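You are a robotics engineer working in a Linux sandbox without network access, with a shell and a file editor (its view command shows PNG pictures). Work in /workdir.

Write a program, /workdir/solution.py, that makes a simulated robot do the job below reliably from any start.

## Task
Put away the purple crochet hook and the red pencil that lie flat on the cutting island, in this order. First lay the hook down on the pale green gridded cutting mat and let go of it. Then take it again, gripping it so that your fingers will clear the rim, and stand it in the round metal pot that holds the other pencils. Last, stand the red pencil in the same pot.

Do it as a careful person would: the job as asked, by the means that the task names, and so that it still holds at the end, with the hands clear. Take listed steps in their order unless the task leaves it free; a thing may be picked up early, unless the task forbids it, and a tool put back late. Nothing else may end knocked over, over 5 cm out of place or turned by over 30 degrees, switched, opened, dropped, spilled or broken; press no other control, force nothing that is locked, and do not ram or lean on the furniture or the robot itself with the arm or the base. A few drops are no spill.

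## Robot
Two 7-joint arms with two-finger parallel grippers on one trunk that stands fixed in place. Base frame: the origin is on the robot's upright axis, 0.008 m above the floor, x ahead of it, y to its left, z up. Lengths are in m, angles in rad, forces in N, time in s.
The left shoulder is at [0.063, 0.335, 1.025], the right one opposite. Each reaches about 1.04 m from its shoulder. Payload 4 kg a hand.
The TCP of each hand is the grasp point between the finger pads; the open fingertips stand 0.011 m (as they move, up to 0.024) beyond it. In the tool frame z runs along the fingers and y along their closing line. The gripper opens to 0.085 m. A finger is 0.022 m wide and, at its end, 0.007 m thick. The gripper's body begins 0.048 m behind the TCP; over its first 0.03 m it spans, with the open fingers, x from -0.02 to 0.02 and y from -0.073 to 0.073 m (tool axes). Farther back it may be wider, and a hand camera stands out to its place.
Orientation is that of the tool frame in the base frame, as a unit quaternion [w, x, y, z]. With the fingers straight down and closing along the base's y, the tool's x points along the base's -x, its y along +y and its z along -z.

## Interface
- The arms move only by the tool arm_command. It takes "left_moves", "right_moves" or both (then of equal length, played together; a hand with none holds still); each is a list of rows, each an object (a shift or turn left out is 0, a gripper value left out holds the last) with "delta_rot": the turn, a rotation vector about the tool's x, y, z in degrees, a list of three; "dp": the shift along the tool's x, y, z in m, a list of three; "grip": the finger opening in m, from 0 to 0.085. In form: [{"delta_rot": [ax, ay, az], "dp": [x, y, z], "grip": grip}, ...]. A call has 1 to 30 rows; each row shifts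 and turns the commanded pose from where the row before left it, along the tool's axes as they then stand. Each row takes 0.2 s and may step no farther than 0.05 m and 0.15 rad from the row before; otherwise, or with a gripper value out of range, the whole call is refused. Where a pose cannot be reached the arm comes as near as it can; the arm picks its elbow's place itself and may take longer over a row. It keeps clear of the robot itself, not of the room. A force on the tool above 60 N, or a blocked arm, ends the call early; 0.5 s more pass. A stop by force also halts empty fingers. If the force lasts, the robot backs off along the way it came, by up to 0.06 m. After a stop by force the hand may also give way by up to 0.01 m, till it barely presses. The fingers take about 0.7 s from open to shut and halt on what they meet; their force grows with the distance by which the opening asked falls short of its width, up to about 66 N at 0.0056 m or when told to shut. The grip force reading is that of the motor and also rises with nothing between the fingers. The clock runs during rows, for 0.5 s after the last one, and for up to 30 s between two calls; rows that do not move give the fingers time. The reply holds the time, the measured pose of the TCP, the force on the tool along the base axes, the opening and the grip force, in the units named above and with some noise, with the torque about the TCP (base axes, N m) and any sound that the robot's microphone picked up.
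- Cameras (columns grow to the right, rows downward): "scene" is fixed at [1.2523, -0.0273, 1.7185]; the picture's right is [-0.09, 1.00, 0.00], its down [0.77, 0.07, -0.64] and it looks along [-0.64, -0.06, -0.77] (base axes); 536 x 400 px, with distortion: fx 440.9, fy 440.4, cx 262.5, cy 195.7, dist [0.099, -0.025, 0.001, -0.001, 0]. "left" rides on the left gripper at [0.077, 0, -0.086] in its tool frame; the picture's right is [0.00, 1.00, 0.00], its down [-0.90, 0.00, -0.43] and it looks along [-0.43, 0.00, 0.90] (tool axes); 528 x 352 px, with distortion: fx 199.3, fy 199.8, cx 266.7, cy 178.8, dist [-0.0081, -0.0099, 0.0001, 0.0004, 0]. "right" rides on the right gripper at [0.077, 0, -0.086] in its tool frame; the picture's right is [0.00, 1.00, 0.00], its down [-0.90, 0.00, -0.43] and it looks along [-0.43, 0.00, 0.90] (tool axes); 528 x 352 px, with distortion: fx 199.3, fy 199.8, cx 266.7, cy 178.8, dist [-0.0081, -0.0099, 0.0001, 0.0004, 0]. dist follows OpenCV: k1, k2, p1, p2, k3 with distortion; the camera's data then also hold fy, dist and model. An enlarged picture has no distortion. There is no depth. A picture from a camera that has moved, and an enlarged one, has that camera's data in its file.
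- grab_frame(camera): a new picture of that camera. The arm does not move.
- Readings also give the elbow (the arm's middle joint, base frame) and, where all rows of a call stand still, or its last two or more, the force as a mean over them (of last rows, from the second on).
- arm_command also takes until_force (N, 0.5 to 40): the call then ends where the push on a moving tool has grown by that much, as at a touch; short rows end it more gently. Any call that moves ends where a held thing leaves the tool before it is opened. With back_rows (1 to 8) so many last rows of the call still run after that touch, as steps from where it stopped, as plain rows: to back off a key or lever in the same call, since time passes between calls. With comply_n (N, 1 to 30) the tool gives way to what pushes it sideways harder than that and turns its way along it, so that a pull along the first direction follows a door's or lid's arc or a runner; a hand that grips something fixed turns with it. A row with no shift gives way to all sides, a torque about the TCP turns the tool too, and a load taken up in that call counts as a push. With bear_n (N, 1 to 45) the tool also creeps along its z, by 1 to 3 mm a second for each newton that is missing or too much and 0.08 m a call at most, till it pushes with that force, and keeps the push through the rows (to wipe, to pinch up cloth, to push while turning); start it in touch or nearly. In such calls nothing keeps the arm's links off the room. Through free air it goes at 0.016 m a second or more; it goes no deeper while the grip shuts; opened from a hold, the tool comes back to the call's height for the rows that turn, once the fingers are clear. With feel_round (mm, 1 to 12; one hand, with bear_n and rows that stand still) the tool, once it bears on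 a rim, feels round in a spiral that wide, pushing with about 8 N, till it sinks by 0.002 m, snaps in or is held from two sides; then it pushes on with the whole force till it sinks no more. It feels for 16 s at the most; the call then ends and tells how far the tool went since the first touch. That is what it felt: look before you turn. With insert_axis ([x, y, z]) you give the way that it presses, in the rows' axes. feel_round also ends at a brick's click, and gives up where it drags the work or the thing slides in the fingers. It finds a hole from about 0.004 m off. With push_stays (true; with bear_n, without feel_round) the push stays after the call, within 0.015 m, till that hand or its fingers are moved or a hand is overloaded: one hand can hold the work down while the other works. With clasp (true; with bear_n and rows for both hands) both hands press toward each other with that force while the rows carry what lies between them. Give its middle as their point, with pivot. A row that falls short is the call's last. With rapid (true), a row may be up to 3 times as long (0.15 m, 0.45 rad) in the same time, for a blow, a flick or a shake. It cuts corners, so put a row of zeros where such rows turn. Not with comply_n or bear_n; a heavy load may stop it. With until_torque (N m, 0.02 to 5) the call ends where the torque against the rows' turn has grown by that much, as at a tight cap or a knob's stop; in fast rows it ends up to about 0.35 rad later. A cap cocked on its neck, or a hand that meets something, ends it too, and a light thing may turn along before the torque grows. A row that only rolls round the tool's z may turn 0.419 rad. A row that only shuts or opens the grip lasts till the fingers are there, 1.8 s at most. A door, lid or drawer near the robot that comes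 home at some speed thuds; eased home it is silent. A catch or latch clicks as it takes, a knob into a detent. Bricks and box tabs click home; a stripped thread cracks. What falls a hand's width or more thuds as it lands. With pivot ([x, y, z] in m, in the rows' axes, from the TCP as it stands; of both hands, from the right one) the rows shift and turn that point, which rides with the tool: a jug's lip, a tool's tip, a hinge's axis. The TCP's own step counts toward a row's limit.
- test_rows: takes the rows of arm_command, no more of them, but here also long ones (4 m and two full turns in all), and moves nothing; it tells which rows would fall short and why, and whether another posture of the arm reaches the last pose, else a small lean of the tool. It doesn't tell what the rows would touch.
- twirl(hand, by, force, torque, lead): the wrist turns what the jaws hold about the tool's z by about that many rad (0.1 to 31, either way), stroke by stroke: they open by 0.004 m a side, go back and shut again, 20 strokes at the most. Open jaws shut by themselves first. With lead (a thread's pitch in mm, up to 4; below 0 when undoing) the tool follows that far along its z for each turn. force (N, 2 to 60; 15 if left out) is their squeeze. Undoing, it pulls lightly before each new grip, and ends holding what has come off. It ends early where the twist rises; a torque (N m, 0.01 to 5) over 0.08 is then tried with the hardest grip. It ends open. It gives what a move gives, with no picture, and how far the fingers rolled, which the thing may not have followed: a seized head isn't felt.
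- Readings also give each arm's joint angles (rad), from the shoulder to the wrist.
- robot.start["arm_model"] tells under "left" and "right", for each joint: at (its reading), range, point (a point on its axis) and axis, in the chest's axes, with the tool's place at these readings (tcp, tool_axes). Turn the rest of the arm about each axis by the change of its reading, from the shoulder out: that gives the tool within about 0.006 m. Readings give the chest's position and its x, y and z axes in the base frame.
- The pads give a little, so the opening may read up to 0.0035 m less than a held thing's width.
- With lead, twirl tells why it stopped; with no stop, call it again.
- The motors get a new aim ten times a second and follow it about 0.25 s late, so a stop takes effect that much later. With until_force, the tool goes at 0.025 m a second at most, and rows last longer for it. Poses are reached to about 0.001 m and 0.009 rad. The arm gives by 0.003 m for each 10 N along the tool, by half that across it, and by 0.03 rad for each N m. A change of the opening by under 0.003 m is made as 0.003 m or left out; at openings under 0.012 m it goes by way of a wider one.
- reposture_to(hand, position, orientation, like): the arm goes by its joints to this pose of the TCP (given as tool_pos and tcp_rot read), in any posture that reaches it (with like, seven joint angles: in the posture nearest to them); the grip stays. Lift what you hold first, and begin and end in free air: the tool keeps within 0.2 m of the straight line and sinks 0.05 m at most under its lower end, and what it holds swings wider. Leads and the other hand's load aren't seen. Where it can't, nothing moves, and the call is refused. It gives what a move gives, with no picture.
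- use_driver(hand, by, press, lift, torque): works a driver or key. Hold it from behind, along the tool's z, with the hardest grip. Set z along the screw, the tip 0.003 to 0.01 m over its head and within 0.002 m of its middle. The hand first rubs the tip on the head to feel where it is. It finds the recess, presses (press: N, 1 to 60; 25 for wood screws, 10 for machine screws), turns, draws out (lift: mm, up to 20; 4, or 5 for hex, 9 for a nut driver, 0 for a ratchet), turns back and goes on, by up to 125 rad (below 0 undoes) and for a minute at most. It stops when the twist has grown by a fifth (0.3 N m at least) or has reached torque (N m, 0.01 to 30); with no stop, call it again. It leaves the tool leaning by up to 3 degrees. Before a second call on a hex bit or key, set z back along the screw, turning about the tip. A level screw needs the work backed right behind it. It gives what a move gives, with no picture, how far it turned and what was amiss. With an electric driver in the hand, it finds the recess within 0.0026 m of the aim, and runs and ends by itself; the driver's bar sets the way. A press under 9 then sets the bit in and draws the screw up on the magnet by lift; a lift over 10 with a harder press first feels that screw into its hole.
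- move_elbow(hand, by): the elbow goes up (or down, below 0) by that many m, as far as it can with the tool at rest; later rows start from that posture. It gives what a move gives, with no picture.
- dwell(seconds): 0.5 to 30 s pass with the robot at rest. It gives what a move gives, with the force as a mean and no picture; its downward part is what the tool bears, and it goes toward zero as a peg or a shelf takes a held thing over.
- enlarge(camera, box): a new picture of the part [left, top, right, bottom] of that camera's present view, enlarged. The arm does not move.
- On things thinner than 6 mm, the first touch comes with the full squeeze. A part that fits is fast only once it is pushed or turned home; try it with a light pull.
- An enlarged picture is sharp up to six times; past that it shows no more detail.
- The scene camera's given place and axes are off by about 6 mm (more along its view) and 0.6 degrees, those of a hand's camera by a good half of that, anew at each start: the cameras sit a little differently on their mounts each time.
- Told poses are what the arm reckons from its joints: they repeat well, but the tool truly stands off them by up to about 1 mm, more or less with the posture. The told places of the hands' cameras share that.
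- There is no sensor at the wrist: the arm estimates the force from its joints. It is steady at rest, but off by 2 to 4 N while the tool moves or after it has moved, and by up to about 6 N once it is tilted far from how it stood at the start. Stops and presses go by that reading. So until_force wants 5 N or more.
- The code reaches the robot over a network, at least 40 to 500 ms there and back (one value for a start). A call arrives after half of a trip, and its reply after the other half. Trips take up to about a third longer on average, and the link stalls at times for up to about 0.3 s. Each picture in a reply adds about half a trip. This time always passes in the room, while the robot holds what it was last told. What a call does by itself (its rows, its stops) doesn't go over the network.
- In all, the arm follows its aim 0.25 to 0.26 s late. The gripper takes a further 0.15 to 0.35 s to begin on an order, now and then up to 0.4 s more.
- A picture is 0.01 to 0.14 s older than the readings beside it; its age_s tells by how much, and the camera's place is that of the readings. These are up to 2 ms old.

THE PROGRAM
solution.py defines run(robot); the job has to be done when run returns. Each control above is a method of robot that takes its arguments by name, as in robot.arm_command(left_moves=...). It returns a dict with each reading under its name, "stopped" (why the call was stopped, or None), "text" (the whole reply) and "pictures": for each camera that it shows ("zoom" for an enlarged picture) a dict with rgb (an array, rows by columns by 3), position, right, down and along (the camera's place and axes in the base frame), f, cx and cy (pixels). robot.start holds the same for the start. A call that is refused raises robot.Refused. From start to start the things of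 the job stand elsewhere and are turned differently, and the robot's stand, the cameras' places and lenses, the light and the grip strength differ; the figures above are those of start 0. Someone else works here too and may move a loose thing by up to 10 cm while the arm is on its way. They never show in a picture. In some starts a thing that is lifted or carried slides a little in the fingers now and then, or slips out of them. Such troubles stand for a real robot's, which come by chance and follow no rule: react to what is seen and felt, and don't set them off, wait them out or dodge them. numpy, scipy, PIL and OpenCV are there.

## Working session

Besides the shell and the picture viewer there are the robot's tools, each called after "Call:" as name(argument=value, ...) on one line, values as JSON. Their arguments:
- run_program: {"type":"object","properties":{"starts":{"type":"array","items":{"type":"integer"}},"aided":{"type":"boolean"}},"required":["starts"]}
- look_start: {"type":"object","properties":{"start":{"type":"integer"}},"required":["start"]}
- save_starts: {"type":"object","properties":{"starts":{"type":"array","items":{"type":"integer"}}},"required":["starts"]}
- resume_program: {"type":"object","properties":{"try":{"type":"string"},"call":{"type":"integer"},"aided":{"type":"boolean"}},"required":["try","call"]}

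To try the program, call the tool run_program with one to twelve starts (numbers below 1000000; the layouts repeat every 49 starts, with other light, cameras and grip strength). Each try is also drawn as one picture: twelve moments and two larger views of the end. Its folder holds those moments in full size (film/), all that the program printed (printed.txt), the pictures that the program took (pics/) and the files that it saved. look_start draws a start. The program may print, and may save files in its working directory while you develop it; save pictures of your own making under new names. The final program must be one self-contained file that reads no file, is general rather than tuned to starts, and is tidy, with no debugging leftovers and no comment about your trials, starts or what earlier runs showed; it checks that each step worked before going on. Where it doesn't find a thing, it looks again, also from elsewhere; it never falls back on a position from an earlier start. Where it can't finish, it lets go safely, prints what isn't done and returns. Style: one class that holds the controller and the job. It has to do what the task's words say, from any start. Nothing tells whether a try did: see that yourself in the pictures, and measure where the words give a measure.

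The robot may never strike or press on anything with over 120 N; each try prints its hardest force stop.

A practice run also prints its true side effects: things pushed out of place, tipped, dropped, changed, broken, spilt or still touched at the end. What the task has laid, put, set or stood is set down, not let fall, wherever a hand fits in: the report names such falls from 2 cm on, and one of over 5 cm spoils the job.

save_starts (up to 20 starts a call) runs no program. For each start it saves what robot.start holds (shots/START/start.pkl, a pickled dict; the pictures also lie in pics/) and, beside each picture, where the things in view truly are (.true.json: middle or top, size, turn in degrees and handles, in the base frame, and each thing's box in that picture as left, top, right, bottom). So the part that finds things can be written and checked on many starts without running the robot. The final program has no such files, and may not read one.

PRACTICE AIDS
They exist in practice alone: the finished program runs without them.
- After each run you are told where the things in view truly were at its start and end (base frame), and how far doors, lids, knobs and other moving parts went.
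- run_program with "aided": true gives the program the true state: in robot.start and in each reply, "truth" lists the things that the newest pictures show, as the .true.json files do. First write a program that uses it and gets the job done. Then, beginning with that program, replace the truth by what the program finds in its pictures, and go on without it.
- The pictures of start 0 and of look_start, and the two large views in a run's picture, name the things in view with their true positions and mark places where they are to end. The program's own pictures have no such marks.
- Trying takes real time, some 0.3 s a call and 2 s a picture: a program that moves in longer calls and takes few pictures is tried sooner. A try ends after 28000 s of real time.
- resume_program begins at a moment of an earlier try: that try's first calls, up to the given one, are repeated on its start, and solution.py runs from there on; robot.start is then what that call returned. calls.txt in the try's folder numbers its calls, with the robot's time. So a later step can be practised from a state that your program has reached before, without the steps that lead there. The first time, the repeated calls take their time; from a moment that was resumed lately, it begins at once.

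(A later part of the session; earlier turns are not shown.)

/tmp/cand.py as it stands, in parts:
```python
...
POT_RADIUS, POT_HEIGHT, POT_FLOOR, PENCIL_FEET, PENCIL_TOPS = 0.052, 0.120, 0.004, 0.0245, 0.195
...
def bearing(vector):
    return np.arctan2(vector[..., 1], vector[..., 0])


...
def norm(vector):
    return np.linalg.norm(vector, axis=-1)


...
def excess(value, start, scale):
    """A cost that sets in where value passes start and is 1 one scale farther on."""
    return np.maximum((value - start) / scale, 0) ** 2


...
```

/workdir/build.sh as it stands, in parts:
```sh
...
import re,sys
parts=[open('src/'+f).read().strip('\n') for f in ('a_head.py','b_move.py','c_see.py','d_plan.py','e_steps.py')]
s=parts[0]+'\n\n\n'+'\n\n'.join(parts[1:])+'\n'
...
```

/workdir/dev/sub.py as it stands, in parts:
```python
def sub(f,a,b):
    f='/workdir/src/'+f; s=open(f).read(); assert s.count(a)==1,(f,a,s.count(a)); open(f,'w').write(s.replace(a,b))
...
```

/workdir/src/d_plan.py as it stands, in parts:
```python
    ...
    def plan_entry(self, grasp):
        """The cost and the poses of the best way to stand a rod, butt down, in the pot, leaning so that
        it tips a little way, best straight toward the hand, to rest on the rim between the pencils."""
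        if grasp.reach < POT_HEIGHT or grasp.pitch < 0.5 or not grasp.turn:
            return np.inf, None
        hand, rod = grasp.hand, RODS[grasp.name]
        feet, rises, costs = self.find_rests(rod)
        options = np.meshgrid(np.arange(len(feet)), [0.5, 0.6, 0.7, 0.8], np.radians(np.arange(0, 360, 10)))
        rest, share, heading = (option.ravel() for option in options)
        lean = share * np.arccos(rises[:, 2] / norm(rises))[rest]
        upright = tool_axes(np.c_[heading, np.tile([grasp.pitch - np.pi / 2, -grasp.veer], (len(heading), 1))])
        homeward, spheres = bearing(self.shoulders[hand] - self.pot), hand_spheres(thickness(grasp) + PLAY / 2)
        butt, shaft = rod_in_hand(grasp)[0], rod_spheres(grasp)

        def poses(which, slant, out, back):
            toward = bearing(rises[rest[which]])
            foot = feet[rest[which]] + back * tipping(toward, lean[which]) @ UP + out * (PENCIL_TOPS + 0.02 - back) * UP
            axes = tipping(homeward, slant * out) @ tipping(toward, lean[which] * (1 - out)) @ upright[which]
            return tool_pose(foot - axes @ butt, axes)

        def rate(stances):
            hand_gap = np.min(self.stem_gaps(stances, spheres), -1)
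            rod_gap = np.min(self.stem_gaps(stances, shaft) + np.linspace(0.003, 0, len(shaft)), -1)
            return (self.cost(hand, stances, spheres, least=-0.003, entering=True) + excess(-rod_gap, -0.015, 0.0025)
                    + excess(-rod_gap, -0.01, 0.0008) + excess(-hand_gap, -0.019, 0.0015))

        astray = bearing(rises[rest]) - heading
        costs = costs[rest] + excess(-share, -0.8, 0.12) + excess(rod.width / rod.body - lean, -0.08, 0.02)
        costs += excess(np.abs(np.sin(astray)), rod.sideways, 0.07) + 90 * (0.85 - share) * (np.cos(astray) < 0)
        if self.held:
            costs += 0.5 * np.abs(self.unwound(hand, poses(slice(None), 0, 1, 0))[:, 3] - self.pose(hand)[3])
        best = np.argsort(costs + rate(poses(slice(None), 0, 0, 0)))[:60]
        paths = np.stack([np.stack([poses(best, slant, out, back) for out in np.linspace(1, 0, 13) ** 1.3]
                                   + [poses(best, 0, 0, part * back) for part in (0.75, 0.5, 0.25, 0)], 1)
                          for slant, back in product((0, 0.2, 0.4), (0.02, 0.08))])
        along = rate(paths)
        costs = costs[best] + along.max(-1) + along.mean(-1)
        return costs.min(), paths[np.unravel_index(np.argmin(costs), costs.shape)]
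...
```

```bash
cd /workdir && cat src/c_see.py
```

```text
    # ------------------------------------------------------------------ pictures

    def snap(self, camera, box):
        """An enlarged picture, with the pose and the opening of the hand that took it."""
        picture = self.robot.enlarge(camera=camera, box=[int(v) for v in box])["pictures"]["zoom"]
        return picture, ((*self.frame(camera), self.opening(camera)) if camera in HANDS else None)

    def view(self, camera, picture, stance):
        """The View of a picture, with the camera's place corrected and the gripper masked out."""
        image = np.log(picture["rgb"].astype(np.float32) + 8)
        eye = np.array(picture["position"], float)
        if stance:
            eye += stance[1] @ self.mount[camera]
        lens = np.array([[picture["f"], 0, picture["cx"]], [0, picture["f"], picture["cy"]], [0, 0, 1]])
        turn = lens @ np.array([picture["right"], picture["down"], picture["along"]])
        matrix = np.c_[turn, -turn @ eye]
        valid = np.ones(image.shape[:2], np.float32)
        if stance:
            tcp, axes, opening = stance
            spheres = hand_spheres(opening)
            spheres = spheres[spheres[:, 2] > -0.09]
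            centres = tcp + spheres[:, :3] @ axes.T
            rays = (centres - eye) / norm(centres - eye)[:, None]
            across = np.cross(rays, axes[:, 1])
            across /= norm(across)[:, None]
            arc = np.linspace(0, 2 * np.pi, 16, endpoint=False)[:, None, None]
            ring = (np.cos(arc) * across + np.sin(arc) * np.cross(rays, across)) * (spheres[:, 3:] + 0.0025)
            for outline in project(matrix, centres + ring).transpose(1, 0, 2):
                cv2.fillPoly(valid, [np.clip(outline, -9999, 9999).astype(np.int32)], 0)
        return View(image, valid, matrix)

    def look_at(self, camera, points):
        """A View of just as much of the camera's field as shows the points."""
        lens = self.robot.start["pictures"][camera]
        eye, turn = np.array(lens["position"]), np.array([lens["right"], lens["down"], lens["along"]])
        if camera in HANDS:
            tcp, axes = self.frame(camera)
            eye, turn = tcp + axes @ CAMERA, turn @ self.frame(camera, self.robot.start)[1] @ axes.T
        pixels = project(np.c_[turn, -turn @ eye], points) * lens["f"] + [lens["cx"], lens["cy"]]
        size = np.array(lens["rgb"].shape[1::-1])
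        low = np.clip(pixels.min(0), 0, size - 60)
        high = np.clip(pixels.max(0), low + 60, size)
        return self.view(camera, *self.snap(camera, [*low, *high]))

    @staticmethod
    def block(centre, half, bottom, top):
        """The corners of an upright square block."""
        return np.array([[centre[0] + x, centre[1] + y, z]
                         for x, y, z in product((-half, half), (-half, half), (bottom, top))])

    @staticmethod
    def level_grid(corner, shape, step, height):
        rows, columns = np.indices(shape)
        return np.dstack([corner[0] + rows * step, corner[1] + columns * step, np.full(shape, height)])

    @staticmethod
    def read(view, points):
        """The log colours that a view shows at a grid of points, and which of them it shows."""
        pixels = project(view.matrix, points)
        return sample(view.image, pixels), sample(view.valid, pixels) > 0.99

    @staticmethod
    def tint(image):
        """Red over green and blue over green."""
        return image[..., ::2] - image[..., 1:2]

    def calibrate(self, hand, shots):
        """Find how a camera sits on its mount from the edges of the open finger pads."""
        tcp, axes, opening = shots[0][1]
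        matrix = self.view(hand, *shots[0]).matrix
        inner, outer, tip = opening / 2, opening / 2 + 0.0066, 0.011
        edges = np.array([[(0.011, inner, tip), (0.011, outer, tip)], [(0.011, inner, tip), (-0.011, inner, tip)],
                          [(-0.011, inner, tip), (-0.011, inner, -0.02)], [(0.011, inner, tip), (0.011, inner, -0.02)],
                          [(0.011, outer, tip), (0.011, outer, -0.02)]])
        edges = np.concatenate([edges, edges * [1, -1, 1]])
        steps = np.linspace(0.15, 0.85, 8)[:, None]
        points = (edges[:, :1] * (1 - steps) + edges[:, 1:] * steps).reshape(-1, 3)
        run = np.diff(project(matrix, tcp + edges @ axes.T), axis=1)[:, 0]
        normals = np.repeat(run[:, ::-1] * [1, -1] / norm(run)[:, None], len(steps), 0)
        greys = [np.log(picture["rgb"].mean(2).astype(np.float32) + 8) for picture, _ in shots]
        shift = np.zeros(3)
        for span, blur in ((0.008, 1.5), (0.0012, 0.8)):
            tried = shift + np.array(list(product(np.linspace(-span, span, 21), repeat=3)))
            pixels = project(matrix, tcp + (points - tried[:, None]) @ axes.T)
            score = 0
            for grey in greys:
                slope = np.dstack(np.gradient(cv2.GaussianBlur(grey, (0, 0), blur))[::-1])
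                score = score + np.sqrt(np.abs(dot(sample(slope, pixels), normals))).mean(1)
            shift = tried[np.argmax(score)]
        self.mount[hand] = self.mount[hand] + shift

    # ------------------------------------------------------------------ finding things

    @classmethod
    def stereo(cls, views, heights, shrink):
        """Points on the edges that the views agree on, found by sweeping a level plane."""
        def small(image):
            return cv2.resize(image, None, fx=1 / shrink, fy=1 / shrink, interpolation=cv2.INTER_AREA)

        def plane(matrix, height):
            return np.c_[matrix[:, :2], matrix[:, 2] * height + matrix[:, 3]]

        def mismatch(difference):
            return cv2.blur(cv2.transform(np.abs(difference), np.ones((1, 3))), (7, 7))

        scale = np.array([[1, 0, (1 - shrink) / 2], [0, 1, (1 - shrink) / 2], [0, 0, shrink]]) / shrink
        views = [View(small(v.image), small(v.valid), scale @ v.matrix) for v in views]
        smooth = [cv2.GaussianBlur(v.image, (0, 0), 0.9) for v in views]
        details = [image - cv2.GaussianBlur(image, (0, 0), 3.5) for image in smooth]
        size, cloud = views[0].valid.shape[::-1], []
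        for index, view in enumerate(views):
            costs = np.empty((len(heights), *view.valid.shape), np.float32)
            for level, height in enumerate(heights):
                first, second = np.full((2, *view.valid.shape), 9, np.float32)
                for other in set(range(len(views))) - {index}:
                    warp = plane(views[other].matrix, height) @ np.linalg.inv(plane(view.matrix, height))
                    seen, valid = (cv2.warpPerspective(a, warp, size, flags=cv2.INTER_LINEAR | cv2.WARP_INVERSE_MAP)
                                   for a in (details[other], views[other].valid))
                    cost = mismatch(seen - details[index]) + 9 * (1 - valid)
                    first, second = np.minimum(first, cost), np.minimum(second, np.maximum(first, cost))
                costs[level] = (first + second) / 2
            best = np.clip(costs.argmin(0), 1, len(heights) - 2)
            below, least, above = (np.take_along_axis(costs, best[None] + k, 0)[0] for k in (-1, 0, 1))
            costs[np.abs(heights[:, None, None] - heights[best]) < 0.007 + 0.006 * shrink] = 9
            sure = (least < 0.6 * mismatch(details[index])) & (least < 0.7 * costs.min(0))
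            sure &= (least <= np.minimum(below, above)) & (cv2.erode(view.valid, disc(3)) > 0.99)
            sure = cv2.morphologyEx(sure.astype(np.uint8), cv2.MORPH_OPEN, np.ones((3, 3))) > 0
            edge = np.hypot(*np.gradient(smooth[index], axis=(0, 1))).sum(2)
            sure &= edge > 0.75 * cv2.dilate(edge, disc(6))
            part = (below - above) / np.maximum(2 * (np.maximum(below, above) - least), 1e-6)
            level = (heights[best] + np.clip(part, -0.5, 0.5) * (heights[1] - heights[0]))[sure]
            rows, columns = np.nonzero(sure)
            eye, rays = cls.eye(view), np.c_[columns, rows, np.ones(len(rows))] @ np.linalg.inv(view.matrix[:, :3]).T
            cloud.append(eye + rays * ((level - eye[2]) / rays[:, 2])[:, None])
        return cloud

    @staticmethod
    def agreed(clouds, within):
        """The points of several clouds that another cloud has too."""
        kept = []
        for index, cloud in enumerate(clouds):
            others = cKDTree(np.vstack(clouds[:index] + clouds[index + 1:]))
            kept.append(cloud[others.query(cloud, distance_upper_bound=within)[0] < within])
        return np.vstack(kept)

    @staticmethod
    def cells(points):
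        """The map cells of points."""
        index = np.rint((points[..., :2] - MAP_CORNER) / CELL).astype(int)
        return np.clip(index[..., 0], 0, MAP_SHAPE[0] - 1), np.clip(index[..., 1], 0, MAP_SHAPE[1] - 1)

    def map_heights(self, views):
        """Set the height of the top and the relief of what lies on it. Returns which map cells
        show flat markings, such as the mat's grid."""
        levels, self.relief, flat = [], np.zeros(MAP_SHAPE), np.zeros(MAP_SHAPE, bool)
        heights = np.arange(EYE_HEIGHT - 0.47, EYE_HEIGHT - 0.2, 0.004)
        for series in views.values():
            cloud = self.agreed(self.stereo(series, heights, 1) + self.stereo(series, heights[::2], 2), 0.005)
            spread = cloud[np.unique(np.rint(cloud / 0.012), axis=0, return_index=True)[1], 2]
            counts = [np.sum(np.abs(spread - height) < 0.005) for height in heights]
            level = np.median(spread[np.abs(spread - heights[np.argmax(counts)]) < 0.007])
            above = cloud[:, 2] - level + MAT_THICKNESS
            np.maximum.at(self.relief, self.cells(cloud), np.where(above > 0.016, above, 0))
            flat[self.cells(cloud[np.abs(above - MAT_THICKNESS) < 0.008])] = True
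            levels.append(level - MAT_THICKNESS / 2)
        self.top = np.median(self.felt or levels)
        return flat

    def map_surfaces(self, views, flat):
        """Set which map cells are the mat and which of them are bare. Returns the colours of all
        cells and which of the others are free of edges."""
        grid = self.level_grid(MAP_CORNER, MAP_SHAPE, CELL, self.top + MAT_THICKNESS)
        layers, slopes = [], []
        for series in views.values():
            stack = []
            for view in series:
                image, valid = self.read(view._replace(image=cv2.GaussianBlur(view.image, (0, 0), 1.2)), grid)
                stack.append(np.where(valid[..., None], image, np.nan))
                slopes.append(np.hypot(*np.gradient(stack[-1], axis=(0, 1))).max(2))
            if layers:
                stack = stack - middle((middle(stack) - middle(layers)).reshape(-1, 3))
            layers += list(stack)
        mosaic = middle(layers)
        plain = middle(slopes) < 0.07
        tint, light = self.tint(mosaic), mosaic[..., 1]
        bright = light > np.nanpercentile(light[flat], 90) - 0.4
        labels, count = ndimage.label(ndimage.binary_opening(bright, disc(3)))
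        inner = ndimage.binary_erosion(labels > 0, disc(3))
        marks = ndimage.sum(flat & inner, labels, np.arange(1, count + 1))
        if not count or marks.max() < 30:
            raise Trouble("the cutting mat was not found")
        self.mat = ndimage.binary_fill_holes(labels == 1 + np.argmax(marks))
        depth = ndimage.distance_transform_edt(self.mat) * CELL
        colour = middle(mosaic[(depth > 0.01) & (depth < 0.04)])
        off = tint - self.tint(colour)
        bluer = np.clip(np.nanpercentile(off[depth > 0.01, 1], 90) / 2, 0.04, 0.1)
        bare = self.mat & (np.abs(off[..., 0]) < 0.1) & (off[..., 1] < bluer) & (light > colour[1] - 0.3)
        bare = ndimage.median_filter(bare, 3)
        for things in (self.mat & ~bare, ~ndimage.binary_dilation(self.mat, disc(2)) & ~plain):
            labels = ndimage.label(ndimage.binary_fill_holes(things))[0]
            for label, box in enumerate(ndimage.find_objects(labels), 1):
                thing = labels[box] == label
                if thing.sum() >= 8 and max(thing.shape) * CELL < 0.065:
                    self.relief[box] = np.maximum(self.relief[box], 0.02 * thing)
        self.bare = bare & (self.relief == 0)
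        return mosaic, plain & ~self.mat & (self.relief == 0)

    def map_free_top(self, plain):
        """Set which map cells are the empty top between the mat, the pot and the rods, and how far
        each cell is outside that part of the island (below 0 inside it)."""
        marks = np.transpose(self.cells(np.array([self.pot, *(place[:3] for place in self.lying.values())])))
        hull, ring = np.zeros(MAP_SHAPE, np.uint8), np.zeros(MAP_SHAPE, np.uint8)
        cv2.fillPoly(hull, [cv2.convexHull(np.vstack([np.argwhere(self.mat), marks])[:, ::-1].astype(np.int32))], 1)
        for row, column in marks[1:]:
            cv2.circle(ring, (int(column), int(row)), 7, 1)
        labels = ndimage.label(ndimage.binary_opening(plain, disc(2)))[0]
        counts = np.bincount(labels[ring > 0], minlength=2)
        self.free = (labels == 1 + np.argmax(counts[1:])) & (cv2.dilate(hull, disc(5)) > 0)
        outside = (hull == 0) | (self.relief > 0.025)
        self.astray = (ndimage.distance_transform_edt(outside) - ndimage.distance_transform_edt(~outside)) * CELL

    def tidy_relief(self, mosaic):
        """Drop tall specks, and fill in tall things between their edges wherever the top doesn't show."""
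        for least in (0.1, 0.06):
            support = cv2.filter2D((self.relief > least - 0.02).astype(np.float32), -1, disc(8))
            self.relief[(self.relief > least) & (support < 16)] = 0
        tall = np.where(self.relief > 0.025, self.relief, 0).astype(np.float32)
        filled = cv2.dilate(cv2.morphologyEx(tall, cv2.MORPH_CLOSE, disc(40)), disc(8))
        clear = np.zeros(MAP_SHAPE, bool)
        for name, place in self.lying.items():
            clear[self.cells(along_rod(place, np.arange(0, RODS[name].length, CELL / 2)))] = True
        clear = ndimage.binary_dilation(clear, disc(4)) | self.mat | self.free
        clear |= np.abs(mosaic - middle(mosaic[self.free])).max(2) < 0.25
        clear |= norm(self.level_grid(MAP_CORNER, MAP_SHAPE, CELL, self.top) - self.pot) < POT_RADIUS + 0.03
        self.relief = np.maximum(self.relief, filled * ndimage.binary_opening(~clear, disc(3)))

    def rim_scores(self, views, corner, shape, step):
        """For each place of a grid, how much of a ring like the pot's rim the views show round it."""
        reach = int(POT_RADIUS / step) + 4
        rows, columns = np.mgrid[-reach:reach + 1, -reach:reach + 1] * step
        ring = np.exp(-((np.hypot(rows, columns) - POT_RADIUS + 0.001) / 0.002) ** 2)
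        ring /= ring.sum()
        twice = 2 * np.arctan2(columns, rows)
        grid = self.level_grid(corner, shape, step, self.top + POT_HEIGHT)
        total, weight = 0, 0.3
        for view in views:
            image, valid = self.read(view, grid)
            valid = ndimage.binary_erosion(valid, iterations=3).astype(float)
            dx, dy = np.gradient(cv2.GaussianBlur(image.mean(2), (0, 0), 0.8) / step)
< truncated 2 characters >          strength = valid / (dx ** 2 + dy ** 2 + 30 ** 2)
            total = total + (cv2.filter2D((dx ** 2 - dy ** 2) * strength, -1, ring * np.cos(twice))
                             + cv2.filter2D(2 * dx * dy * strength, -1, ring * np.sin(twice)))
            weight = weight + cv2.filter2D(valid, -1, ring)
        return total / weight

    def find_pot(self, views, near=None):
        """The middle of the pot's foot, or None."""
        if near is None:
            corner, shape, step = MAP_CORNER, tuple(2 * n for n in MAP_SHAPE), CELL / 2
        else:
            corner, shape, step = near[:2] - 0.18, (360, 360), 0.001
        scores = self.rim_scores(views, corner, shape, step)
        best = np.unravel_index(np.argmax(scores), shape)
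        self.debug = scores[best], np.max(np.where(np.hypot(*(np.indices(shape) - np.array(best)[:, None, None])) * step > 0.012, scores, 0))
        return np.r_[corner + np.array(best) * step, self.top] if scores[best] > 0.38 else None

    def find_pencils(self, views):
        """The feet and the tops of the pencils in the pot, found by their sharpened wooden ends."""
        turns, radii = np.radians(np.arange(0, 360, 1.5)), np.arange(0.038, 0.068, 0.0015)
        heights = np.arange(POT_HEIGHT + 0.016, PENCIL_TOPS, 0.002)
        grid = self.pot + (way(turns)[:, None] * radii[:, None])[:, :, None] + heights[:, None] * UP
        blobs, colours = [], []
        for view in views:
            pixels = project(view.matrix, grid)
            millimetre = norm(pixels - np.roll(pixels, 1, 0)).mean() / (1000 * radii.mean() * turns[1])
            image = cv2.GaussianBlur(view.image, (0, 0), 0.5 * millimetre)
            over = image - np.median(image, (0, 1))
            warmth = over[..., 0] - over[..., 2]
            wood = np.clip(np.minimum.reduce([warmth / 0.3, (1.1 - warmth) / 0.3, over[..., 1] / 0.4]), 0, 1)
            blob = cv2.GaussianBlur(wood, (0, 0), 1.5 * millimetre) - cv2.GaussianBlur(wood, (0, 0), 7 * millimetre)
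            pixels = pixels.reshape(len(turns), -1, 2)
            blobs.append(sample(blob, pixels))
            colours.append(sample(cv2.GaussianBlur(image, (0, 0), millimetre), pixels))
        scores = (np.mean(blobs, 0) - np.std(blobs, 0) - 0.5 * norm(np.std(colours, 0))).reshape(grid.shape[:3])
        peaks = scores == ndimage.maximum_filter(scores, (7, 15, 40), mode=("wrap", "nearest", "nearest"))
        cones = grid[peaks & (scores > 0.1) & (heights > heights[0])]
        feet = self.pot + PENCIL_FEET * way(bearing(cones - self.pot))
        return list(zip(feet, feet + 1.16 * (cones - feet)))

    def find_shafts(self, views):
        """The feet and the rough tops of the pencils in the pot, found as lines unlike both their sides."""
        turns, skews = np.radians(np.arange(0, 360, 2))[:, None], np.radians(np.arange(-16, 17, 2))
        feet = self.pot + PENCIL_FEET * way(turns + 2 * skews)
        rises = self.pot + (POT_RADIUS - 0.0085) * way(turns - skews) + POT_HEIGHT * UP - feet
        points = feet[:, :, None] + np.linspace(0.2, 1.15, 16)[:, None] * rises[:, :, None]
        ridges, colours = [], []
        for view in views:
            across = np.cross(rises[:, :, None], points - self.eye(view))
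            across /= norm(across)[..., None]
            view = view._replace(image=cv2.GaussianBlur(view.image, (0, 0), 1.5))
            left, *inner, right = (self.read(view, (points + aside * across).reshape(-1, 16, 3))[0]
                                   for aside in (-0.0075, -0.0015, 0.0015, 0.0075))
            ridges.append(np.sqrt(np.clip(dot(inner - left, inner - right).min(0), 0, 0.25)))
            colours += inner
        scores = (np.mean(ridges, 0) - 0.3 * norm(np.std(colours, 0))).mean(-1).reshape(feet.shape[:2])
        found = (scores == ndimage.maximum_filter1d(scores.max(1), 13, mode="wrap")[:, None]) & (scores > 0.12)
        return list(zip(feet[found], (feet + 1.35 * rises)[found]))

    def find_standing(self, name, views):
        """The foot and the top of a rod that stands in the pot, upright or leaning on its rim; or None."""
        rod, steps = RODS[name], np.arange(-0.045, 0.046, 0.005)
        feet = np.array([(x, y, POT_FLOOR) for x, y in product(steps, steps) if np.hypot(x, y) < 0.047])
        rims = (POT_RADIUS - 0.003 - rod.width / 2) * way(np.radians(np.arange(0, 360, 3))) + POT_HEIGHT * UP
        upward = np.vstack([rims[:, None] - feet, np.tile(UP, (1, len(feet), 1))])
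        upward /= norm(upward)[..., None]
        along = np.linspace(0.02, rod.length - 0.02, 16)
        points = self.pot + feet[:, None] + along[:, None] * upward[:, :, None]
        scores = []
        for view in views:
            tint = self.tint(cv2.GaussianBlur(view.image, (0, 0), 1.5))
            like = np.clip(self.likeness(name, tint - np.median(tint, (0, 1))) / 0.7, 0, 1)
            seen = sample(like, project(view.matrix, points).reshape(len(upward), -1, 2)).reshape(points.shape[:3])
            scores.append([seen[..., along < rod.body].mean(-1), seen[..., rod.length - along < rod.body].mean(-1)])
        scores = np.mean(scores, 0).max(0)
        best = np.unravel_index(np.argmax(scores), scores.shape)
        self.debug = scores[best]
        foot = self.pot + feet[best[1]]
        return (foot, foot + rod.length * upward[best]) if scores[best] > 0.45 else None

    @staticmethod
    def likeness(name, tint):
        """About 1 for the colour of the rod and 0 for a dull one, given the tint over the ground's."""
        red, blue = tint[..., 0], tint[..., 1]
        if name == "hook":
            return np.minimum(red / 0.37, blue / 0.52) - 2 * np.maximum(red - blue - 0.1, 0)
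        return red + np.minimum(blue + 0.15, 0) - 2 * np.maximum(blue - 0.3, 0)

    def fit_rod(self, name, view, line):
        """Fit a rod to what a view shows near a line through the middle of its coloured body. Returns
        that line, the share of the body that shows, and a vote for the tip lying ahead; or None."""
        rod, step = RODS[name], 0.0005
        along, across = np.arange(-0.17, 0.17, step), np.arange(-0.018, 0.0181, step)
        inside, span = np.abs(across) < 0.33 * rod.width, round(rod.body / step)
        flanks = [np.abs(across - side * (rod.width / 2 + 0.005)) < 0.002 for side in (-1, 1)]
        for _ in range(3):
            left = way(line[3] + np.pi / 2)
            image, valid = self.read(view, along_rod(line, along)[:, None] + across[:, None] * left)
            near = valid & (np.abs(along) < rod.body * 0.7)[:, None] & (np.abs(across) > rod.width * 0.7)
            if near.sum() < 200:
                return None
            image = cv2.GaussianBlur(image, (0, 0), 1.2)
            like = self.likeness(name, self.tint(image) - np.median(self.tint(image)[near], 0)) * valid
            known = valid[:, inside].all(1)
            ground = np.minimum(*(like[:, flank].mean(1) for flank in flanks))
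            profile = ndimage.gaussian_filter1d(like[:, inside].mean(1) - np.maximum(ground, 0), 2)
            full = np.percentile(profile[np.abs(along) < rod.body / 2], 85)
            if full < 0.35:
                return None
            gain = known * np.clip(profile / full - 0.55, -0.3, 0.3)
            slide = along[np.argmax(ndimage.uniform_filter1d(gain, span) - 0.02 * np.abs(along))]
            hits = (np.abs(along - slide) < rod.body / 2) & (gain > 0)
            if hits.sum() < 40:
                return None
            weight = np.maximum(like[hits] - 0.4 * full, 1e-6) * (np.abs(across) < rod.width)
            skew, offset = np.polyfit(along[hits] - slide, weight @ across / weight.sum(1), 1)
            line = np.r_[along_rod(line, slide) + offset * left, line[3] + np.arctan(skew), line[4]]
        beyond = np.abs(along - slide) - rod.body / 2
        if np.mean(gain[(beyond > 0.012) & (beyond < 0.035)] > 0) > 0.3:
            return None
        if (weight > 0.15 * full).sum(1).mean() * step > rod.width * 1.6:
            return None
        soft = cv2.blur(image, (3, 5))
        ridge = np.minimum(norm(soft[:, 8:-8] - soft[:, :-16]), norm(soft[:, 8:-8] - soft[:, 16:]))
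        ridge = ridge[:, np.abs(across[8:-8]) < 0.003]
        tips = [(beyond > 0.004) & (beyond < 0.7 * (rod.length - rod.body)) & (side * (along - slide) > 0)
                & valid[:, np.abs(across) < 0.007].all(1) for side in (-1, 1)]
        marks = [np.median(ridge[tip], 0).max() if tip.sum() > 5 else 0.12 for tip in tips]
        return line, hits.sum() / span, marks[1] - marks[0]

    def streaks(self, name, view, near):
        """The lines of the streaks of a rod's colour that a view shows on the top."""
        corner, shape = (MAP_CORNER, (693, 933)) if near is None else (near[:2] - 0.3, (400, 400))
        grid = self.level_grid(corner, shape, 0.0015, self.top + RODS[name].height / 2)
        image, valid = self.read(view, grid)
        if not valid.any():
            return
        tint = self.tint(cv2.GaussianBlur(image, (0, 0), 1))
        labels = ndimage.label(valid & (self.likeness(name, tint - np.median(tint[valid], 0)) > 0.45))[0]
        for label, box in enumerate(ndimage.find_objects(labels), 1):
            points = grid[box][labels[box] == label]
            if 50 < len(points) < 1500:
                spread, axes = np.linalg.eigh(np.cov(points[:, :2].T))
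                if spread[1] > 0.008 ** 2 and spread[0] < 0.006 ** 2:
                    centre = points.mean(0)
                    yield np.r_[centre[:2], self.ground(centre) + RODS[name].height / 2, bearing(axes[:, 1]), 0]

    def without_pot(self, view):
        """The view without what the pot hides."""
        ring = self.pot + POT_RADIUS * way(np.radians(np.arange(0, 360, 15)))
        points, valid = np.vstack([ring, ring + POT_HEIGHT * UP]), view.valid.copy()
        if (points @ view.matrix[2, :3] + view.matrix[2, 3]).min() > 0.02:
            cv2.fillPoly(valid, [cv2.convexHull(project(view.matrix, points).astype(np.int32))], 0)
        return view._replace(valid=valid)

    def find_rod(self, name, views, near=None):
        """Where a rod lies, as the place of its butt followed by its heading and slope; or None."""
        rod, views = RODS[name], [self.without_pot(view) for view in views]
        tries = [(view, line) for view in views for line in self.streaks(name, view, near)]
        for last in (False, False, True):
            fits = [(self.fit_rod(name, view, line), view) for view, line in tries]
            fits = [(*fit, self.eye(view)) for fit, view in fits if fit and fit[1] > 0.5]
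            if not fits:
                return None
            lines, shares, votes, eyes = map(np.array, zip(*fits))
            alike = (norm(lines[:, None, :3] - lines[:, :3]) < 0.025) & (
                np.abs(np.sin(lines[:, None, 3] - lines[:, 3])) < 0.2)
            best = np.argmax(alike @ shares + 0.1 * shares)
            kept, turned = alike[best], np.sign(np.cos(lines[:, 3] - lines[best, 3]))
            weights = shares ** 12 * kept / (shares ** 12 @ kept)
            ahead = (weights * turned) @ way(lines[:, 3]) * np.sign((weights * turned) @ votes + 1e-9)
            slope = lines[best, 4] * np.sign(ahead @ way(lines[best, 3]))
            line = np.r_[weights @ lines[:, :3], bearing(ahead), slope]
            if not last:
                line = self.lift_line(rod, line, lines[kept], eyes[kept])
                tries = [(view, line) for view in views]
        self.debug = kept.sum(), len(fits), shares[kept].max(), (weights * turned) @ votes
        sure = kept.sum() > 1 and shares[kept].max() > 0.6
        return np.r_[along_rod(line, -rod.body / 2), line[3:]] if sure else None

    def lift_line(self, rod, line, sights, eyes):
        """A rod's line, lifted off the ground where its sights from several eyes cross above it."""
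        normals = np.array([np.cross(along_rod(sight, 1) - sight[:3], sight[:3] - eye)
                            for sight, eye in zip(sights, eyes)])
        normals /= norm(normals)[:, None]
        free, ends = np.array([way(line[3] + np.pi / 2), UP]), along_rod(line, [-rod.body / 2, rod.body / 2])
        if len(eyes) < 2 or np.linalg.svd(normals @ free.T, compute_uv=False)[1] < 0.1:
            return line
        ends += [np.linalg.lstsq(normals @ free.T, dot(normals, eyes - end), rcond=None)[0] @ free for end in ends]
        lowest = self.ground(ends) + rod.height / 2
        if (ends[:, 2] - lowest).max() < 0.008:
            return np.r_[line[:2], lowest.max(), line[3], 0]
        ends[:, 2] = np.maximum(ends[:, 2], lowest)
        ahead = ends[1] - ends[0]
        return np.r_[ends.mean(0), bearing(ahead), np.arcsin(ahead[2] / norm(ahead))]

    def measure_hold(self):
        """The grasp of a rod held by its tip, turned in the fingers as far as the hand's camera
        shows its butt to have swung and veered; or None."""
        grasp, (tcp, axes) = self.taken, self.frame(self.taken.hand)
        swings, veers = np.arange(0.66, -0.24, -0.004), np.linspace(-0.21, 0.21, 61)
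        butts = np.array([rod_in_hand(grasp._replace(pitch=grasp.pitch + swing))[0] for swing in swings])
        fan = np.cross(butts - CAMERA, grasp.point - CAMERA)
        fan *= grasp.reach / fan[np.argmin(np.abs(swings)), 1]
        strip = tcp + (butts[:, None] + veers[:, None] * fan[:, None]) @ axes.T
        image, valid = self.read(self.look_at(grasp.hand, strip.reshape(-1, 3)), strip)
        swings, fan, image = (part[valid[:, np.abs(veers) < 0.15].all(1)] for part in (swings, fan, image))
        if not np.any(swings > 0.5):
            return None
        image = cv2.blur(image, (3, 3))
        colours = np.median(image[swings > 0.5][:, np.abs(veers) < 0.1], 0)
        vivid = self.likeness(grasp.name, self.tint(colours))
        self.debug = vivid.max()
        if vivid.max() < 0.35:
            return None
        apart = image[:, :, None] - colours[vivid > 0.6 * vivid.max()]
        like = np.clip(1.5 - np.min(4 * norm(self.tint(apart)) + np.abs(apart.mean(3)), 2), 0, 1)
        clear = 1 - np.minimum(like[:, :6].mean(1), like[:, -6:].mean(1))
        scores = np.cumsum((like - 0.5) * clear[:, None], 0) * (np.abs(veers) < 0.1)
        best = np.argmax(scores.max(1) - 20 * np.abs(swings))
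        self.debug = np.degrees(swings[best]), scores[best].max() / (best + 1)
        self.debug_like = like, image, best, valid
        if scores[best].max() <= 0.28 * best or swings[best] > 0.45:
            return None
        veer = veers[scores[best] > 0.5 * scores[best].max()].mean() * fan[best, 1] / grasp.reach
        return grasp._replace(pitch=grasp.pitch + swings[best], veer=veer)

    @staticmethod
    def eye(view):
        return -np.linalg.solve(view.matrix[:, :3], view.matrix[:, 3])

    def ground(self, point):
        """The height of the surface at a place."""
        return self.top + MAT_THICKNESS * self.mat[self.cells(point)]
```

```bash
cd /workdir && python3 - <<'EOF'
import sys; sys.path.insert(0,'dev')
from sub import *
sub('d_plan.py','''        options = np.meshgrid(np.arange(len(feet)), [0.5, 0.6, 0.7, 0.8], np.radians(np.arange(0, 360, 10)))
        rest, share, heading = (option.ravel() for option in options)
        lean = share * np.arccos(rises[:, 2] / norm(rises))[rest]
''','''        options = np.meshgrid(np.arange(len(feet)), [0, 0.003, 0.006], np.radians(np.arange(0, 360, 10)))
        rest, short, heading = (option.ravel() for option in options)
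        lean = np.arccos(rises[:, 2] / norm(rises))[rest] - (rod.width - 0.002 + short) / POT_HEIGHT
''')
sub('d_plan.py','''        astray = bearing(rises[rest]) - heading
        costs = costs[rest] + excess(-share, -0.8, 0.12) + excess(rod.width / rod.body - lean, -0.08, 0.02)
        costs += excess(np.abs(np.sin(astray)), rod.sideways, 0.07) + 90 * (0.85 - share) * (np.cos(astray) < 0)
''','''        askew = bearing(rises[rest]) - heading
        costs = costs[rest] + excess(short, 0, 0.0036) + excess(rod.width / rod.body - lean, -0.08, 0.02)
        costs += excess(np.abs(np.sin(askew)), rod.sideways, 0.07) + 25 * (np.cos(askew) < 0)
''')
EOF
./build.sh final && cp solution.py cand.py && time python3 dev/entry_ev.py cand; rm cand.py; ./build.sh
```

```text
1380 solution.py
 0 y-176 || l60 c 21 az -54 rel   1 f10 g18/15 | r60 c 32 az  57 rel -13 f10 g16/13 || l60 c  9 az  67 rel  26 f 7 g19/16 | r60 c 14 az  57 rel -17 f 7 g19/16
 1 y -95 || l60 c 34 az -55 rel  -9 f10 g16/12 | r60 c 48 az -55 rel -19 f13 g14/10 || r60 c 12 az  66 rel  25 f 7 g18/15 | l40 c 90 az  57 rel 165 f13 g11/ 7
 2 y 176 || l60 c 31 az  55 rel  -3 f10 g15/12 | r60 c 43 az  55 rel -13 f10 g14/10 || l60 c 23 az -56 rel -17 f 7 g15/11 | r30 c 92 az -67 rel -55 f 7 g10/ 7
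 3 y -86 || l60 c 28 az -55 rel   3 f10 g17/14 | r60 c 36 az -55 rel -16 f13 g15/11 || r60 c 16 az  67 rel  35 f 7 g15/12 | l40 c 81 az  57 rel 168 f13 g 9/ 6
 4 y-177 || l60 c 22 az  58 rel  -3 f13 g16/13 | r60 c 34 az  58 rel -13 f10 g16/13 || l60 c 12 az -64 rel -15 f 7 g19/18 | r30 c115 az -64 rel -55 f 7 g 8/ 6
 5 y -95 || l60 c 20 az -56 rel   3 f13 g18/15 | r60 c 38 az -56 rel  13 f13 g16/12 || r60 c 10 az  66 rel  25 f 7 g19/16 | l60 c 87 az  84 rel 134 f10 g12/14
 6 y -96 || l60 c 31 az -65 rel -17 f10 g15/12 | r60 c 35 az  57 rel   7 f10 g14/10 || r60 c 12 az  67 rel  25 f 7 g17/16 | l50 c106 az -50 rel 161 f13 g11/ 8
 7 y  -6 || r60 c 35 az -55 rel   3 f10 g15/12 | l60 c 38 az  57 rel  -3 f10 g12/10 || l60 c 15 az  47 rel -36 f 7 g18/15 | r40 c 81 az  57 rel 167 f13 g10/ 8
 8 y -85 || l60 c 31 az -56 rel   3 f10 g16/13 | r60 c 39 az -56 rel -16 f10 g15/11 || r60 c 36 az  64 rel  43 f 7 g13/12 | l40 c 86 az  55 rel 170 f13 g 9/ 5
 9 y-175 || l60 c 18 az  55 rel   0 f10 g17/15 | r60 c 27 az  55 rel  -9 f10 g15/12 || l60 c  8 az -65 rel -18 f 7 g18/16 | r30 c 95 az -65 rel -58 f 7 g10/ 7
10 y-166 || l60 c 22 az  57 rel  -2 f10 g16/13 | r50 c 31 az  57 rel  -2 f13 g15/12 || l60 c  8 az -64 rel -19 f 7 g18/16 | r30 c108 az -64 rel -59 f 7 g 9/ 6
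11 y -93 || l60 c 21 az -58 rel  -6 f13 g18/15 | r60 c 37 az -58 rel -16 f13 g17/13 || r60 c 12 az  63 rel  28 f 7 g16/13 | l40 c 83 az  64 rel 169 f13 g 9/ 7
12 y -94 || l60 c 31 az -47 rel  13 f10 g16/13 | r60 c 41 az  65 rel  17 f10 g16/13 || r60 c 11 az  65 rel  25 f 7 g18/15 | l40 c 93 az  74 rel 179 f13 g 9/ 6
13 y 178 || l60 c 21 az  52 rel -11 f10 g18/15 | r60 c 32 az  52 rel -11 f10 g18/15 || l60 c 13 az -69 rel -26 f 7 g17/13 | r60 c116 az  37 rel -27 f13 g 7/ 8
14 y   9 || l60 c 93 az -52 rel-175 f16 g 9/ 7 | r40 c189 az-179 rel  -0 f10 g 2/-0 || l40 c 61 az  52 rel -44 f 7 g11/ 7 | r50 c130 az-179 rel   0 f 7 g 4/ 1
15 y-175 || l60 c 17 az  55 rel   0 f10 g18/15 | r60 c 23 az  55 rel  -9 f10 g16/13 || l60 c 12 az -56 rel   3 f 7 g19/16 | r30 c105 az -66 rel -55 f 7 g 9/ 6
16 y -92 || l60 c 21 az -58 rel  -9 f13 g18/15 | r60 c 28 az  62 rel  20 f10 g16/13 || r60 c  5 az  62 rel  31 f 7 g17/14 | l60 c 75 az  88 rel 140 f13 g15/16
17 y -95 || l60 c 21 az -56 rel  -6 f13 g18/14 | r60 c 37 az  65 rel  19 f13 g15/12 || r60 c 10 az  66 rel  25 f 7 g18/15 | l60 c 70 az  84 rel 134 f10 g11/13
18 y 176 || l60 c 20 az  54 rel   2 f10 g17/14 | r60 c 26 az  54 rel  -8 f10 g17/14 || l60 c  9 az -67 rel -26 f 7 g20/18 | r30 c 87 az -67 rel -55 f 7 g10/ 8
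19 y 168 || l60 c 26 az -59 rel  -7 f10 g16/12 | r60 c 50 az -59 rel -17 f10 g13/10 || l60 c 14 az  72 rel  37 f 7 g17/17 | r60 c 22 az  54 rel -37 f 7 g17/13
20 y-177 || l60 c 23 az -65 rel  -5 f10 g19/16 | r60 c 37 az  47 rel -18 f10 g14/10 || l60 c 12 az  57 rel  12 f 7 g15/13 | r60 c 13 az  47 rel -20 f 7 g16/12
21 y -85 || l60 c 25 az -56 rel  -7 f13 g13/10 | r60 c 28 az -56 rel -16 f13 g17/13 || r60 c 16 az  65 rel  28 f 7 g17/14 | l40 c 72 az  74 rel-177 f13 g10/ 8
22 y -48 || r60 c 31 az -62 rel -19 f10 g15/12 | l50 c171 az-167 rel -21 f17 g 3/ 7 || r60 c102 az 178 rel   1 f 7 g 6/ 3 | l30 c138 az-175 rel -53 f13 g 5/ 6
23 y-177 || l60 c 25 az  57 rel  -1 f10 g16/14 | r60 c 38 az  57 rel -11 f10 g14/11 || l60 c  9 az -63 rel -18 f 7 g18/17 | r30 c106 az -63 rel -58 f 7 g 8/ 5
24 y 178 || l60 c 26 az  53 rel -13 f13 g16/13 | r60 c 33 az  53 rel -13 f13 g17/14 || l60 c 10 az -69 rel -26 f 7 g18/15 | r30 c101 az -69 rel -55 f 7 g 9/ 6
25 y -89 || l60 c 27 az -52 rel  13 f13 g16/12 | r60 c 42 az  60 rel  16 f10 g15/11 || r60 c 13 az  70 rel  35 f 7 g17/16 | l60 c 71 az  86 rel 137 f13 g13/14
26 y-177 || l60 c 24 az -64 rel  -7 f10 g16/13 | r60 c 35 az  57 rel  -1 f10 g16/14 || l60 c 10 az  67 rel  39 f 7 g18/16 | r60 c 14 az  58 rel -14 f 7 g17/14
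27 y -86 || l60 c 26 az -55 rel  -7 f13 g16/13 | r60 c 44 az  57 rel   6 f13 g13/ 9 || r50 c 15 az  67 rel  35 f 7 g17/14 | l60 c 74 az  84 rel 137 f10 g12/15
28 y-177 || l60 c 18 az  57 rel   0 f10 g17/15 | r60 c 27 az  57 rel  -9 f10 g15/12 || l60 c 10 az -64 rel -15 f 7 g20/18 | r30 c 92 az -64 rel -55 f 7 g 9/ 6
29 y-179 || l60 c 19 az  59 rel  10 f10 g18/14 | r60 c 33 az  49 rel -20 f10 g17/14 || l60 c  9 az -61 rel   1 f 7 g17/15 | r50 c113 az  43 rel -26 f13 g 7/ 8
1487 solution.py
real	5m8.965s
user	5m2.714s
sys	0m6.013s
```

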